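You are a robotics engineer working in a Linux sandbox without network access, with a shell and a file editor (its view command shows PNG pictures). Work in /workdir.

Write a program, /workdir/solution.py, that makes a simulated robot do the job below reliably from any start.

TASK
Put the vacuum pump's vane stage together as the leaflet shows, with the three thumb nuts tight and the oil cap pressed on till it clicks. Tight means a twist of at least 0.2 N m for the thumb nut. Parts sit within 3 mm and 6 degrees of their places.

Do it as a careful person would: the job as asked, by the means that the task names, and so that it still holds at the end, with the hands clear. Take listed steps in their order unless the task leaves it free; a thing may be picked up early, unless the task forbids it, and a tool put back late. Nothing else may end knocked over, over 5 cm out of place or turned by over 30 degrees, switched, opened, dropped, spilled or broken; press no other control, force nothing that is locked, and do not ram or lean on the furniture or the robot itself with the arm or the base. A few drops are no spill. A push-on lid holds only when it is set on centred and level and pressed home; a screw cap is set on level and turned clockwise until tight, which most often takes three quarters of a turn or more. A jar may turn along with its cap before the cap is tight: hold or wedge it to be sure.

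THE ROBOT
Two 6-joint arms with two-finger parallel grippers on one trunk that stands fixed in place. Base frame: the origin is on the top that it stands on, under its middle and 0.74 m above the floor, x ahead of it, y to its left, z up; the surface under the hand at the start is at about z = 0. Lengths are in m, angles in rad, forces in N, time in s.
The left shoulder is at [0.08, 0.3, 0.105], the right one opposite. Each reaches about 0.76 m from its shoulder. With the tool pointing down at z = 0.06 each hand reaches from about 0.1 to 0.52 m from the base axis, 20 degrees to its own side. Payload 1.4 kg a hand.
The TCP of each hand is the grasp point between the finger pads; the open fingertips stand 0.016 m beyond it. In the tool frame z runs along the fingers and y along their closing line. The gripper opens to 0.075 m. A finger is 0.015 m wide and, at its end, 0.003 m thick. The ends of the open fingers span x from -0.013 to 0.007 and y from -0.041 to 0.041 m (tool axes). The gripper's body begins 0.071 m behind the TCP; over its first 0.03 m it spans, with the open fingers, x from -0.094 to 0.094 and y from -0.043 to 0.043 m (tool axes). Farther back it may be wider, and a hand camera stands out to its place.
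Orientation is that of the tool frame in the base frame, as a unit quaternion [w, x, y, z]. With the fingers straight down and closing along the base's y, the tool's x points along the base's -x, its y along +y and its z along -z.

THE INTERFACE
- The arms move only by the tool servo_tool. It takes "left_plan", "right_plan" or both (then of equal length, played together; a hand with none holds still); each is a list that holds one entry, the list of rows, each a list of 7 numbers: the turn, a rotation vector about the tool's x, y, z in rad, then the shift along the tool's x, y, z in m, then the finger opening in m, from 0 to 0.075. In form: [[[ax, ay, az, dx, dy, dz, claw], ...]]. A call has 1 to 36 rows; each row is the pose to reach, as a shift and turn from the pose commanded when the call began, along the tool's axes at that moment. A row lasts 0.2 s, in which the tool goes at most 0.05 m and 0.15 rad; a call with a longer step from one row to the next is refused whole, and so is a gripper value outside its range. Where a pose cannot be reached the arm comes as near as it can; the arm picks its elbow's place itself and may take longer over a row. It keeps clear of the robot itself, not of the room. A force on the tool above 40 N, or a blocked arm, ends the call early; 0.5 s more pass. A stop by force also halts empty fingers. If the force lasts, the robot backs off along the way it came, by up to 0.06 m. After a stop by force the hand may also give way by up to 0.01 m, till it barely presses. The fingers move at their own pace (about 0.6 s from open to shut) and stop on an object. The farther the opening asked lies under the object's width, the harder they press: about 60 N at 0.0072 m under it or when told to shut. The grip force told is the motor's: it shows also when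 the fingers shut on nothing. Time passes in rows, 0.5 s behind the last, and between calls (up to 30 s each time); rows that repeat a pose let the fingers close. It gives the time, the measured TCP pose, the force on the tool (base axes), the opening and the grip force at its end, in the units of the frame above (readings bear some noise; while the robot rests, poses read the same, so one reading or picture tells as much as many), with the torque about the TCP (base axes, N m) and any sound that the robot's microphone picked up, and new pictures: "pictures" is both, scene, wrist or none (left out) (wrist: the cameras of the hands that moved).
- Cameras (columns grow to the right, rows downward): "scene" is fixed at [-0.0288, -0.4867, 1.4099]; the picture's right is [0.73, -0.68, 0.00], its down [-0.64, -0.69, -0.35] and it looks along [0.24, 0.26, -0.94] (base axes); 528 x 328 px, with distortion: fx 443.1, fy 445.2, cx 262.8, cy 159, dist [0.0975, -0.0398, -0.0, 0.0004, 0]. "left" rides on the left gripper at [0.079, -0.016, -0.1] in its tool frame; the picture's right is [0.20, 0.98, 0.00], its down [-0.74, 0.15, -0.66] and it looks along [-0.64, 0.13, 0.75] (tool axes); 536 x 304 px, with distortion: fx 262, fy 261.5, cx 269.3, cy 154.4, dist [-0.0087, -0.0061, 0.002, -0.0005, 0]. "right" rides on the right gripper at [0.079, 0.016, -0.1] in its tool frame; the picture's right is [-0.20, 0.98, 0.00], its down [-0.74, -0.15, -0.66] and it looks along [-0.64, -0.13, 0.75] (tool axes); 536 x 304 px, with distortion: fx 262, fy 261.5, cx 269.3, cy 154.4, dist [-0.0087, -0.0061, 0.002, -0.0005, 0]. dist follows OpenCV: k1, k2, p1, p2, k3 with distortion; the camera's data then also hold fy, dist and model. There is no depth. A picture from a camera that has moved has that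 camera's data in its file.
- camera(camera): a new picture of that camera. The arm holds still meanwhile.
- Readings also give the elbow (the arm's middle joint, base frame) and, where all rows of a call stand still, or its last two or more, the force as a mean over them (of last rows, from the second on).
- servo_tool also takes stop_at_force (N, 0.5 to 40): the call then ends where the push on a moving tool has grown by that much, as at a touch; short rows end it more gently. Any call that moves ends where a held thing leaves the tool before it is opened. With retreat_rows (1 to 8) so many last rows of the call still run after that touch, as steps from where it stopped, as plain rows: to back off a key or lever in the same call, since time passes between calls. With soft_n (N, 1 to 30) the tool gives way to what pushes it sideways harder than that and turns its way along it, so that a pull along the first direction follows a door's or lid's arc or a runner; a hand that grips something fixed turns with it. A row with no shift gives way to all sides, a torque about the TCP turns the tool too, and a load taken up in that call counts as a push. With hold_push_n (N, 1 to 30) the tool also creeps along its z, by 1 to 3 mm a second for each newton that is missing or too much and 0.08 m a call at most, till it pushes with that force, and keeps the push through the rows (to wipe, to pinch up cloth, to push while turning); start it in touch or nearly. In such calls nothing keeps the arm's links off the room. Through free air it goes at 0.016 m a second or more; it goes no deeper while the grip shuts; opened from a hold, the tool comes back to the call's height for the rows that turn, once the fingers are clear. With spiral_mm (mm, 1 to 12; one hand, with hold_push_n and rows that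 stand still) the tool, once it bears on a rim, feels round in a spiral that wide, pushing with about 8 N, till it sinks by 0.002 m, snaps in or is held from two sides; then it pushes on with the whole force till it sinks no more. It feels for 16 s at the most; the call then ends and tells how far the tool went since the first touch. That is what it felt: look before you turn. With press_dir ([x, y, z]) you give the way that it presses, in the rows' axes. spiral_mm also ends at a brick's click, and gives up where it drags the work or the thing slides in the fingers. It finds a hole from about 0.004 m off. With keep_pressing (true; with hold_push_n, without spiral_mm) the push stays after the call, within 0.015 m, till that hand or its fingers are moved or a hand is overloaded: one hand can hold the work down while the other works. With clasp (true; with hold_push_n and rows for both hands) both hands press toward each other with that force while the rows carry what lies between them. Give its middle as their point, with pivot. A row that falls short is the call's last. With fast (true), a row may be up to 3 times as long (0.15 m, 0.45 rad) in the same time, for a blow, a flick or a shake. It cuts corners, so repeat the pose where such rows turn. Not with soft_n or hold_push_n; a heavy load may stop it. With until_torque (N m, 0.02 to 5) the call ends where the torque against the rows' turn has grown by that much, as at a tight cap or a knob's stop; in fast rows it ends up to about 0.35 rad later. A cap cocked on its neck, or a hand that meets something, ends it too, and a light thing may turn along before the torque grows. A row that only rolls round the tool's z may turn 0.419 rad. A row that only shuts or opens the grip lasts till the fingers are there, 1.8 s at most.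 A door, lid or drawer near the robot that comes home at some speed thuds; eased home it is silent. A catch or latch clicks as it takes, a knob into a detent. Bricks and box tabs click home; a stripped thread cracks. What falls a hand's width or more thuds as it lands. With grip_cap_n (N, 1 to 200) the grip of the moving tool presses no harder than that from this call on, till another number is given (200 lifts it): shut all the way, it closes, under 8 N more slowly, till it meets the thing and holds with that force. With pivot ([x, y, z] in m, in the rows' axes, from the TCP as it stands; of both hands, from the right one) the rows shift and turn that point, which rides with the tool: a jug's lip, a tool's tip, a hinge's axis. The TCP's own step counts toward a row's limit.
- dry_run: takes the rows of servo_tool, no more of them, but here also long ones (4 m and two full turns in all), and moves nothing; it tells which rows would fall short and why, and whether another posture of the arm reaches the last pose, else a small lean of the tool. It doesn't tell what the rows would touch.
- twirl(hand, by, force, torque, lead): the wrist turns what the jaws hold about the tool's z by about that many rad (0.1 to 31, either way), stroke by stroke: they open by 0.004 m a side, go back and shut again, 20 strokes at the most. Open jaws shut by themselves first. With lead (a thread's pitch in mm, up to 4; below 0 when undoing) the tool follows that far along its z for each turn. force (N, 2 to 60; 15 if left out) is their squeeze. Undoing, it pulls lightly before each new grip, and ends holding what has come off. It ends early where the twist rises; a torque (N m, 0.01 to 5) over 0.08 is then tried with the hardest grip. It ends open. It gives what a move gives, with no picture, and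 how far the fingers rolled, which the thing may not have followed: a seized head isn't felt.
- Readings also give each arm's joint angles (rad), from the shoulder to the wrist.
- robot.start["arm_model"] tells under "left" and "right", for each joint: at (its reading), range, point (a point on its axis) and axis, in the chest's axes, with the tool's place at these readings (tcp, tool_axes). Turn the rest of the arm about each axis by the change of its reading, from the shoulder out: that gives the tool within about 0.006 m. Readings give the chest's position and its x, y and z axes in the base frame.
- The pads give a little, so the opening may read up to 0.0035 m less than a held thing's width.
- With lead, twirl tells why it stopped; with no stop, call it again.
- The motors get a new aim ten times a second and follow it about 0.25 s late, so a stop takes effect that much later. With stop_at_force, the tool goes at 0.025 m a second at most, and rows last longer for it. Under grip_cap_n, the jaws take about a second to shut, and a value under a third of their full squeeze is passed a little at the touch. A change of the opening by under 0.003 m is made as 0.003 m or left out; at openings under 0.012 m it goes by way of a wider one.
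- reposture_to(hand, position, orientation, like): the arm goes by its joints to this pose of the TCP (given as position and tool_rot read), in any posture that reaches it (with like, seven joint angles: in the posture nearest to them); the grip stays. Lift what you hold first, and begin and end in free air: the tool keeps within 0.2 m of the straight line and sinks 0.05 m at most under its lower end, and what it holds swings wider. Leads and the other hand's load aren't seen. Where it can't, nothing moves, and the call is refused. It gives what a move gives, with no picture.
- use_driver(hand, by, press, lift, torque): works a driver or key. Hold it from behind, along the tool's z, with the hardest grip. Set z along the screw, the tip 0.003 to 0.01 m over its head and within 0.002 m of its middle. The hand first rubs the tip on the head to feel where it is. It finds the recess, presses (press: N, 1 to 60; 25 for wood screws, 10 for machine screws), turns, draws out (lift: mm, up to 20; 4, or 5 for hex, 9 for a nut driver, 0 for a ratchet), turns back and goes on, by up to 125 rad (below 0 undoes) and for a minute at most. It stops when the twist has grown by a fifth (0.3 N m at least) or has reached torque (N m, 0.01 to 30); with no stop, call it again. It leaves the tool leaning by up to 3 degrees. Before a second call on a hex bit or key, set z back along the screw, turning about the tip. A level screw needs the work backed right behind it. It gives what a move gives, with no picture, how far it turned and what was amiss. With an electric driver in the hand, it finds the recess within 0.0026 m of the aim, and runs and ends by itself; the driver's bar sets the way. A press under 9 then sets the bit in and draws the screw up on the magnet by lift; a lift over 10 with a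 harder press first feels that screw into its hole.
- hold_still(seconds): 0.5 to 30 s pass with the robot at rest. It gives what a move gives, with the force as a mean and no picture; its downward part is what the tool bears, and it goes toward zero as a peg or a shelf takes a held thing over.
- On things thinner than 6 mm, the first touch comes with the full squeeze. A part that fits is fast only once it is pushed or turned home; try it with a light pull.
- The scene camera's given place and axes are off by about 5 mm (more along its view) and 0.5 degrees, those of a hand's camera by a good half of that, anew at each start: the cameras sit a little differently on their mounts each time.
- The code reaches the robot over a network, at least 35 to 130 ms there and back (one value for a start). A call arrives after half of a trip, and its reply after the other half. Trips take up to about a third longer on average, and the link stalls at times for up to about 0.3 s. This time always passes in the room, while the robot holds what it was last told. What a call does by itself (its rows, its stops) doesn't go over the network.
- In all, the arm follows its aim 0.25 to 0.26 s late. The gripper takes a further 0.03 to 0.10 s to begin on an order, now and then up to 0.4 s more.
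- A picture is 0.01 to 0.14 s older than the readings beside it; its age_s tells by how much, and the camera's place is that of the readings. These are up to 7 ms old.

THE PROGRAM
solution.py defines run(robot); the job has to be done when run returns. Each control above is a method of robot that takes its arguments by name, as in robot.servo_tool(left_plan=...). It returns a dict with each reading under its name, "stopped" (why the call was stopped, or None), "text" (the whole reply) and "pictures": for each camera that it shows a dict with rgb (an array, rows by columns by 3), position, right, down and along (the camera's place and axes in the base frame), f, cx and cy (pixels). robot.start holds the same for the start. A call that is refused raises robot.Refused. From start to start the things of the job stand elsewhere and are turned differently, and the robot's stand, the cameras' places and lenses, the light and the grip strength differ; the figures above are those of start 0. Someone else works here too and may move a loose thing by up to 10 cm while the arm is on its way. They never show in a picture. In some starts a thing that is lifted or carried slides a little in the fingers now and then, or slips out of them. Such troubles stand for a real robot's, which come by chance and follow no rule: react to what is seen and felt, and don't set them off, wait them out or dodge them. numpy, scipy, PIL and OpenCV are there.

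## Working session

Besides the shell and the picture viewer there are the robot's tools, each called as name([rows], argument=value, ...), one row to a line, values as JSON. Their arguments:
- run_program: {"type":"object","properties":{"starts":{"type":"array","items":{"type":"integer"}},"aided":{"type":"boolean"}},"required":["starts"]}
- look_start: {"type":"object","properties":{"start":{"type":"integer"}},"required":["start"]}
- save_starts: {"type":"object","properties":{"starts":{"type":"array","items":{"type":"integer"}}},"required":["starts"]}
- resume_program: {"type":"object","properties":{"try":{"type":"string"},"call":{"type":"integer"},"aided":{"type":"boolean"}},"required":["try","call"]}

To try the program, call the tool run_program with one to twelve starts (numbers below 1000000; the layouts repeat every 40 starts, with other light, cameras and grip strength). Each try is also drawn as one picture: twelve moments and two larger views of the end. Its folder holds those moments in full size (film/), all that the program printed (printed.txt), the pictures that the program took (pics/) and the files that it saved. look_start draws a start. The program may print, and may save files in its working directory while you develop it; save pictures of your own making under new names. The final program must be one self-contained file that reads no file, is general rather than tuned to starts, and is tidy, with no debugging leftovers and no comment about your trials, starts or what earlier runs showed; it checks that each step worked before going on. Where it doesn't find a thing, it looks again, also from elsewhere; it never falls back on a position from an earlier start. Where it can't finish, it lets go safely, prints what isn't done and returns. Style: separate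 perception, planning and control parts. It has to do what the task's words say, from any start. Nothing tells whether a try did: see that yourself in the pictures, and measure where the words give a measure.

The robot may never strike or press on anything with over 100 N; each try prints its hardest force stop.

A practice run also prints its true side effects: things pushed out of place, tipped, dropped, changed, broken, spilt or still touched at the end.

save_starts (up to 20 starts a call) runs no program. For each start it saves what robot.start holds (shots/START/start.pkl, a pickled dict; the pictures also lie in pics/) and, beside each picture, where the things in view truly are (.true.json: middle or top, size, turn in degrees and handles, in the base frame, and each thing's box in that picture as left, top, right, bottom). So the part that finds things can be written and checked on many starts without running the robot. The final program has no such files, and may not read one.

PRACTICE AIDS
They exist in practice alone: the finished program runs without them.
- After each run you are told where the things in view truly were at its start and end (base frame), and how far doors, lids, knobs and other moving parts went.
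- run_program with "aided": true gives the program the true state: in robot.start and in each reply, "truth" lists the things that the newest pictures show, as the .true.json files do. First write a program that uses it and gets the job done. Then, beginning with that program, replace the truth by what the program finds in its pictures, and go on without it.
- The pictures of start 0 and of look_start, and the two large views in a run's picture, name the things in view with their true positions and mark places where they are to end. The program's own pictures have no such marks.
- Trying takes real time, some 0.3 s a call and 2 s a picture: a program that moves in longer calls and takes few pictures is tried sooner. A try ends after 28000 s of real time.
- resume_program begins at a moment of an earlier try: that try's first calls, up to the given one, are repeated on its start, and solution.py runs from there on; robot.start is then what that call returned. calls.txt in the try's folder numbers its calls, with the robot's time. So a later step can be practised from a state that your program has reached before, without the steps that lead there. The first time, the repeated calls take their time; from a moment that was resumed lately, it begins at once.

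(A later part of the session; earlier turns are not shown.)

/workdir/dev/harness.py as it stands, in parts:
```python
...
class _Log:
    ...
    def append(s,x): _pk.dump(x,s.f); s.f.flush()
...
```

View /workdir/tmp/n946.png

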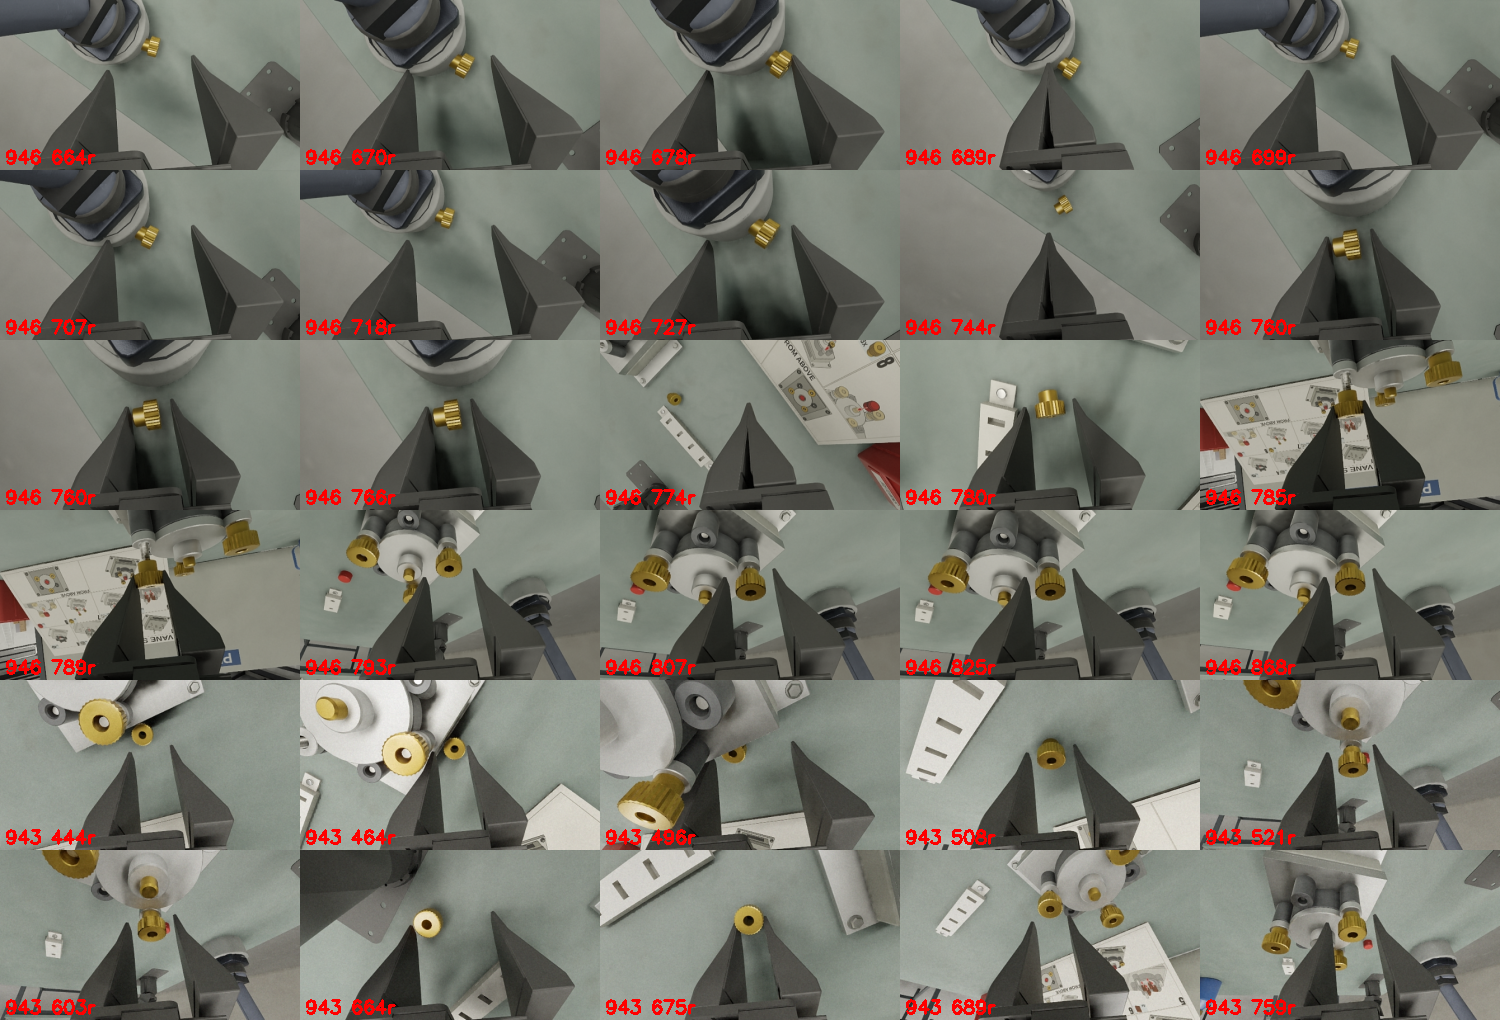

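View /workdir/tmp/caps.png

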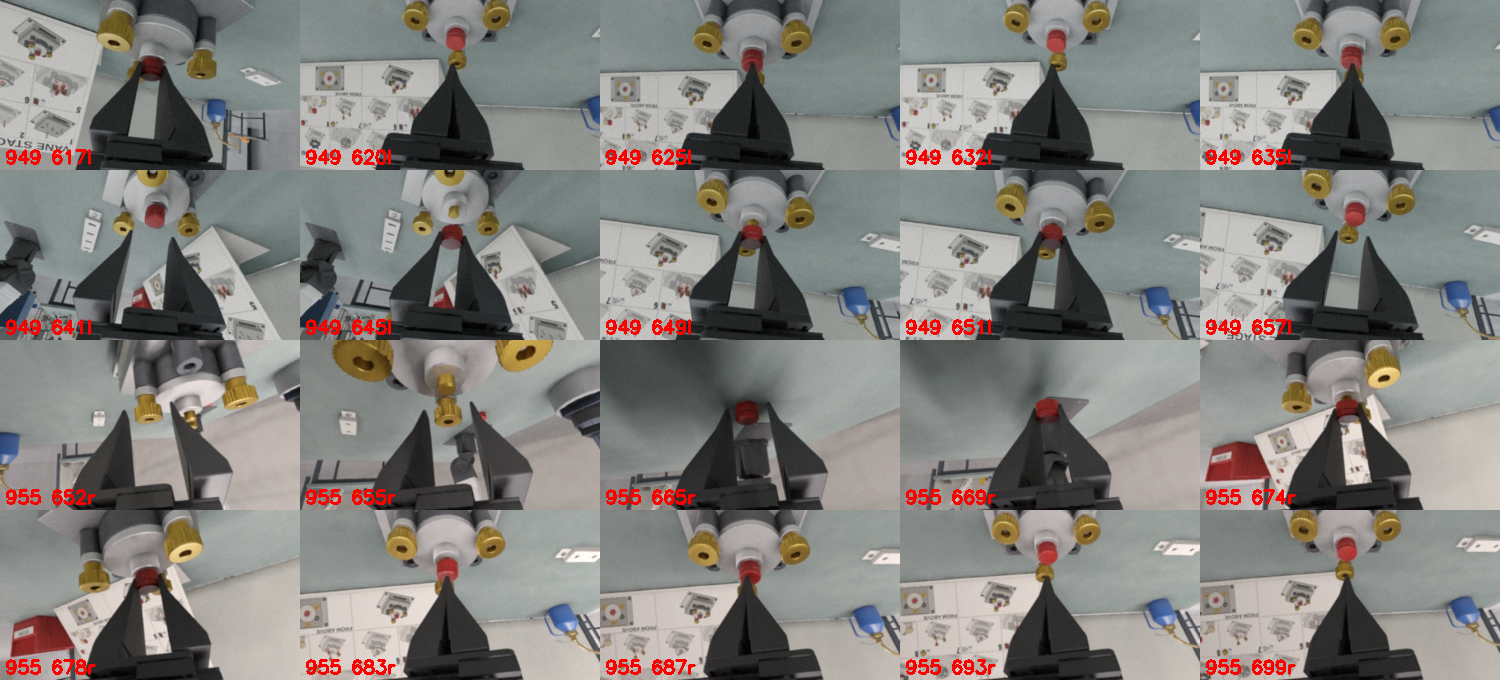

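```bash
cd /workdir && sed -n 2086,2195p solution.py
```

```text
# ======================================================================================

PARTS = {PIN: 2, ROTOR: 1, RING: 1, VANE: 4, COVER: 1, NUT: 3, CAP: 1}
ON_THE_TABLE = {PUMP: 1, LEAFLET: 1, RING: 1, COVER: 1, VANE_RACK: 1, PIN_RACK: 1, ROTOR: 1, NUT: 3, CAP: 1}
PUSH_FIT = 27.0  # N, enough for the tightest dowel or cap
TIGHT = 0.2  # N m, the least twist of a nut
THREAD = 6.8 * 2 * np.pi  # the most that a nut turns before it is down
HOME = 0.002  # how far from its place a part may seem to be
CLOSE_LOOK = 0.2  # the distance from which the camera inspects a small thing


class Job:
    def __init__(self, robot, seed=0):
        self.world = World()
        self.planner = Planner(self.world, seed)
        self.lookout = Lookout(self.world, self.planner)
        self.arms = {name: Arm(robot, self.world, hand) for name, hand in self.world.hands.items()}
        self.to_do = dict(PARTS)

    # ---- the steps of the leaflet

    def seats(self):
        """The seats in their order. The first two nuts come up again, to be tried once the third is down."""
        def at(x, y, z):
            return shift(x * MM, y * MM, z * MM)
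        pump, = self.world.all(PUMP)
        for x, y in DOWELS:
            yield Seat(PIN, pump, at(x, y, -12), mouth=12, push=PUSH_FIT)
        yield Seat(ROTOR, pump, at(*SHAFT, 0), mouth=24.5)
        yield Seat(RING, pump, at(0, 0, 0), mouth=STUD_MM, release=14)
        for quarter in spin(Z, np.arange(4) * np.pi / 2):
            yield Seat(VANE, self.world.all(ROTOR)[0], quarter @ at(18.5, 0, 0), mouth=STAGE_MM, release=15)
        yield Seat(COVER, pump, at(0, 0, STAGE_MM), mouth=STUD_MM - STAGE_MM)
        nuts = [Seat(NUT, pump, at(x, y, STAGE_MM + COVER_MM), mouth=14.5, release=7.5) for x, y in STUDS]
        yield from nuts + nuts[:2]
        yield Seat(CAP, self.world.all(COVER)[0], at(0, 0, 23.2), mouth=8, push=PUSH_FIT)

    def assemble(self):
        self.persist("table", self.survey)
        for seat in self.seats():
            self.complete(seat)

    def complete(self, seat):
        def step():
            if not seat.done and not self.is_filled(seat):
                self.fill(seat)
            if seat.kind is NUT:
                self.screw_down(seat)
        self.persist(seat.kind.name, step, seat)
        self.to_do[seat.kind] -= not seat.done
        seat.done = True

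    def persist(self, name, step, seat=None):
        """Repeats a step till it has worked, and backs off after each failure."""
        for attempt in range(16):
            try:
                if attempt:
                    self.back_off(seat)
                return step()
            except Trouble as trouble:
                print(f"{name}: {trouble}")
        raise Impasse(f"{name}: giving up")

    def is_filled(self, seat):
        """Whether a part that an earlier attempt has left in the seat, or that has turned up there, is home
        after all."""
        self.search(PARTS)
        for thing in self.loose(seat):
            if thing.fitted or norm(seat.offset(thing)[3:]) < 0.012:
                seat.thing, thing.fitted, thing.seen = thing, True, None
                try:
                    self.check(self.arm_near(thing.middle()), seat)
                    return True
                except Trouble:
                    if thing not in self.world.things:
                        raise
        return False

    def fill(self, seat):
        """Brings a part home in its seat, by way of free places on the table if one grip won't do."""
        for _ in range(4):
            self.search(PARTS)
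            if seat.kind is CAP and self.world.lost_near is not None:
                self.tell_ends(*self.world.all(CAP))
            if self.planner.grips(self.loose(seat), seat):
                break
            self.rearrange(self.planner.random.choice(self.loose(seat)), seat)
        arm = self.pick(seat)
        self.present(arm, seat)
        seat.thing = arm.hand.held
        with contextlib.suppress(Slip):  # so near to the seat, it may well have fallen in
            self.insert(arm, seat)
        self.release(arm, seat)
        self.check(arm, seat)

    def rearrange(self, thing, seat):
        """Puts a thing where, or so that, it is easier to take to its seat."""
        self.confirm(self.arm_near(thing.middle()), thing)
        try:
            spare = self.planner.spare_seat(thing, seat)
        except Trouble:
            arm = self.fish_out(thing)
            spare = self.planner.spare_seat(thing, seat)
        else:
            spare.thing = thing
            arm = self.pick(spare)
        self.set_down(arm, spare)
        if not thing.seen:
            self.confirm(arm, thing)
```

```bash
cd /workdir && cmp solution.py runs/086_start977/solution.py && echo "identical to the tested file"; grep -n -E "^(import|from) " solution.py; grep -n -i -E "\bstart [0-9]|trial|debug|TODO|pickle|truth|\bopen\(" solution.py; ls runs/086_start946/film | tail -4; python - <<'E'
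import glob,cv2,numpy as np
ims=[]
for d in sorted(glob.glob('/workdir/runs/086_start*')):
    f=sorted(glob.glob(d+'/film/*'))[-1]
    im=cv2.resize(cv2.imread(f),(375,260),interpolation=cv2.INTER_AREA); cv2.putText(im,d[-3:],(5,252),0,0.7,(0,0,255),2); ims.append(im)
cv2.imwrite('/workdir/tmp/a.png',np.vstack([np.hstack(ims[i:i+4]) for i in range(0,12,4)]))
E
```

```text
identical to the tested file
6:import collections
7:import contextlib
8:import itertools
10:import cv2
11:import numpy as np
12:from scipy.spatial import ConvexHull
13:from scipy.spatial.distance import cdist
14:from scipy.spatial.transform import Rotation
08_1209s.png
09_1502s.png
10_1761s.png
11_2059s.png
```

View /workdir/tmp/a.png

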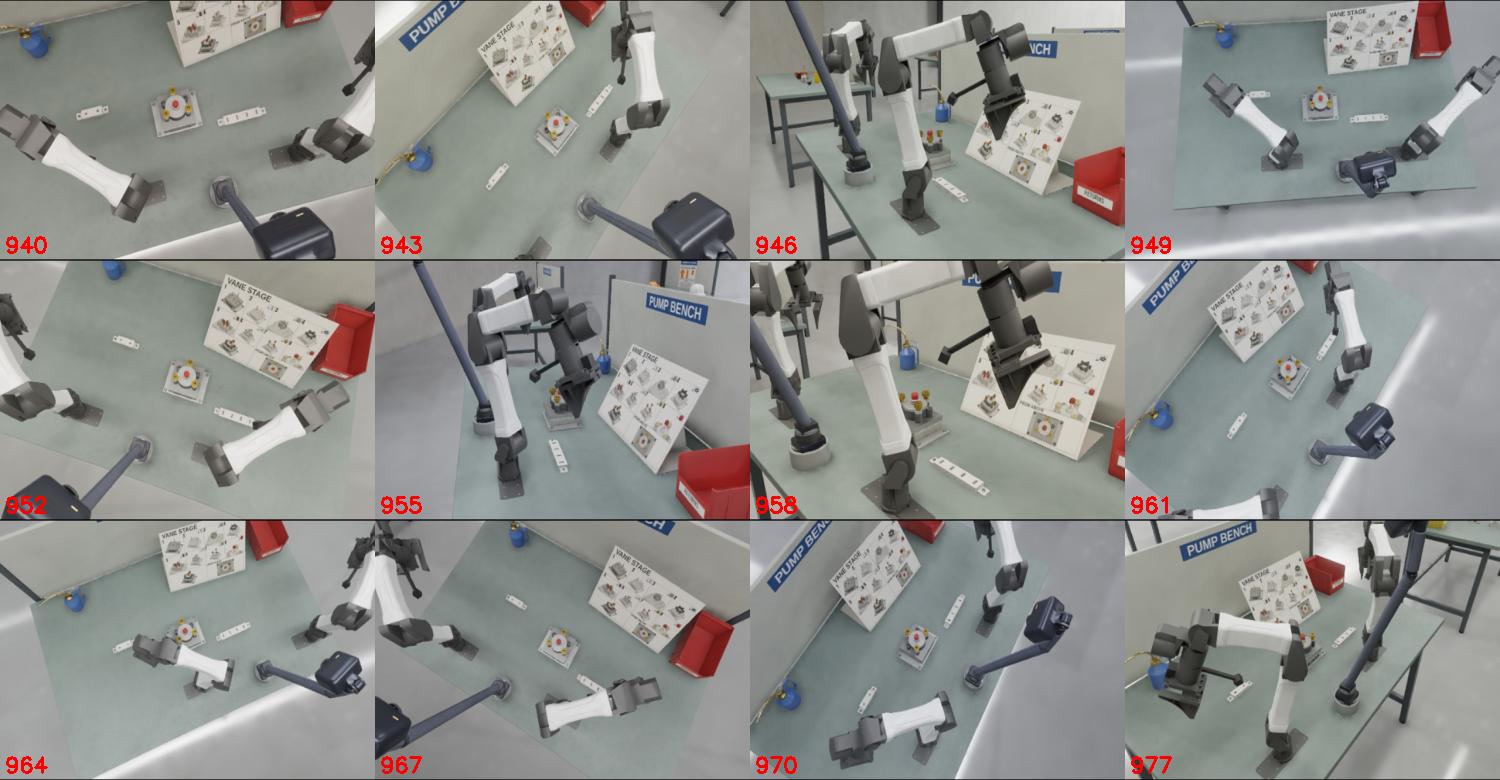

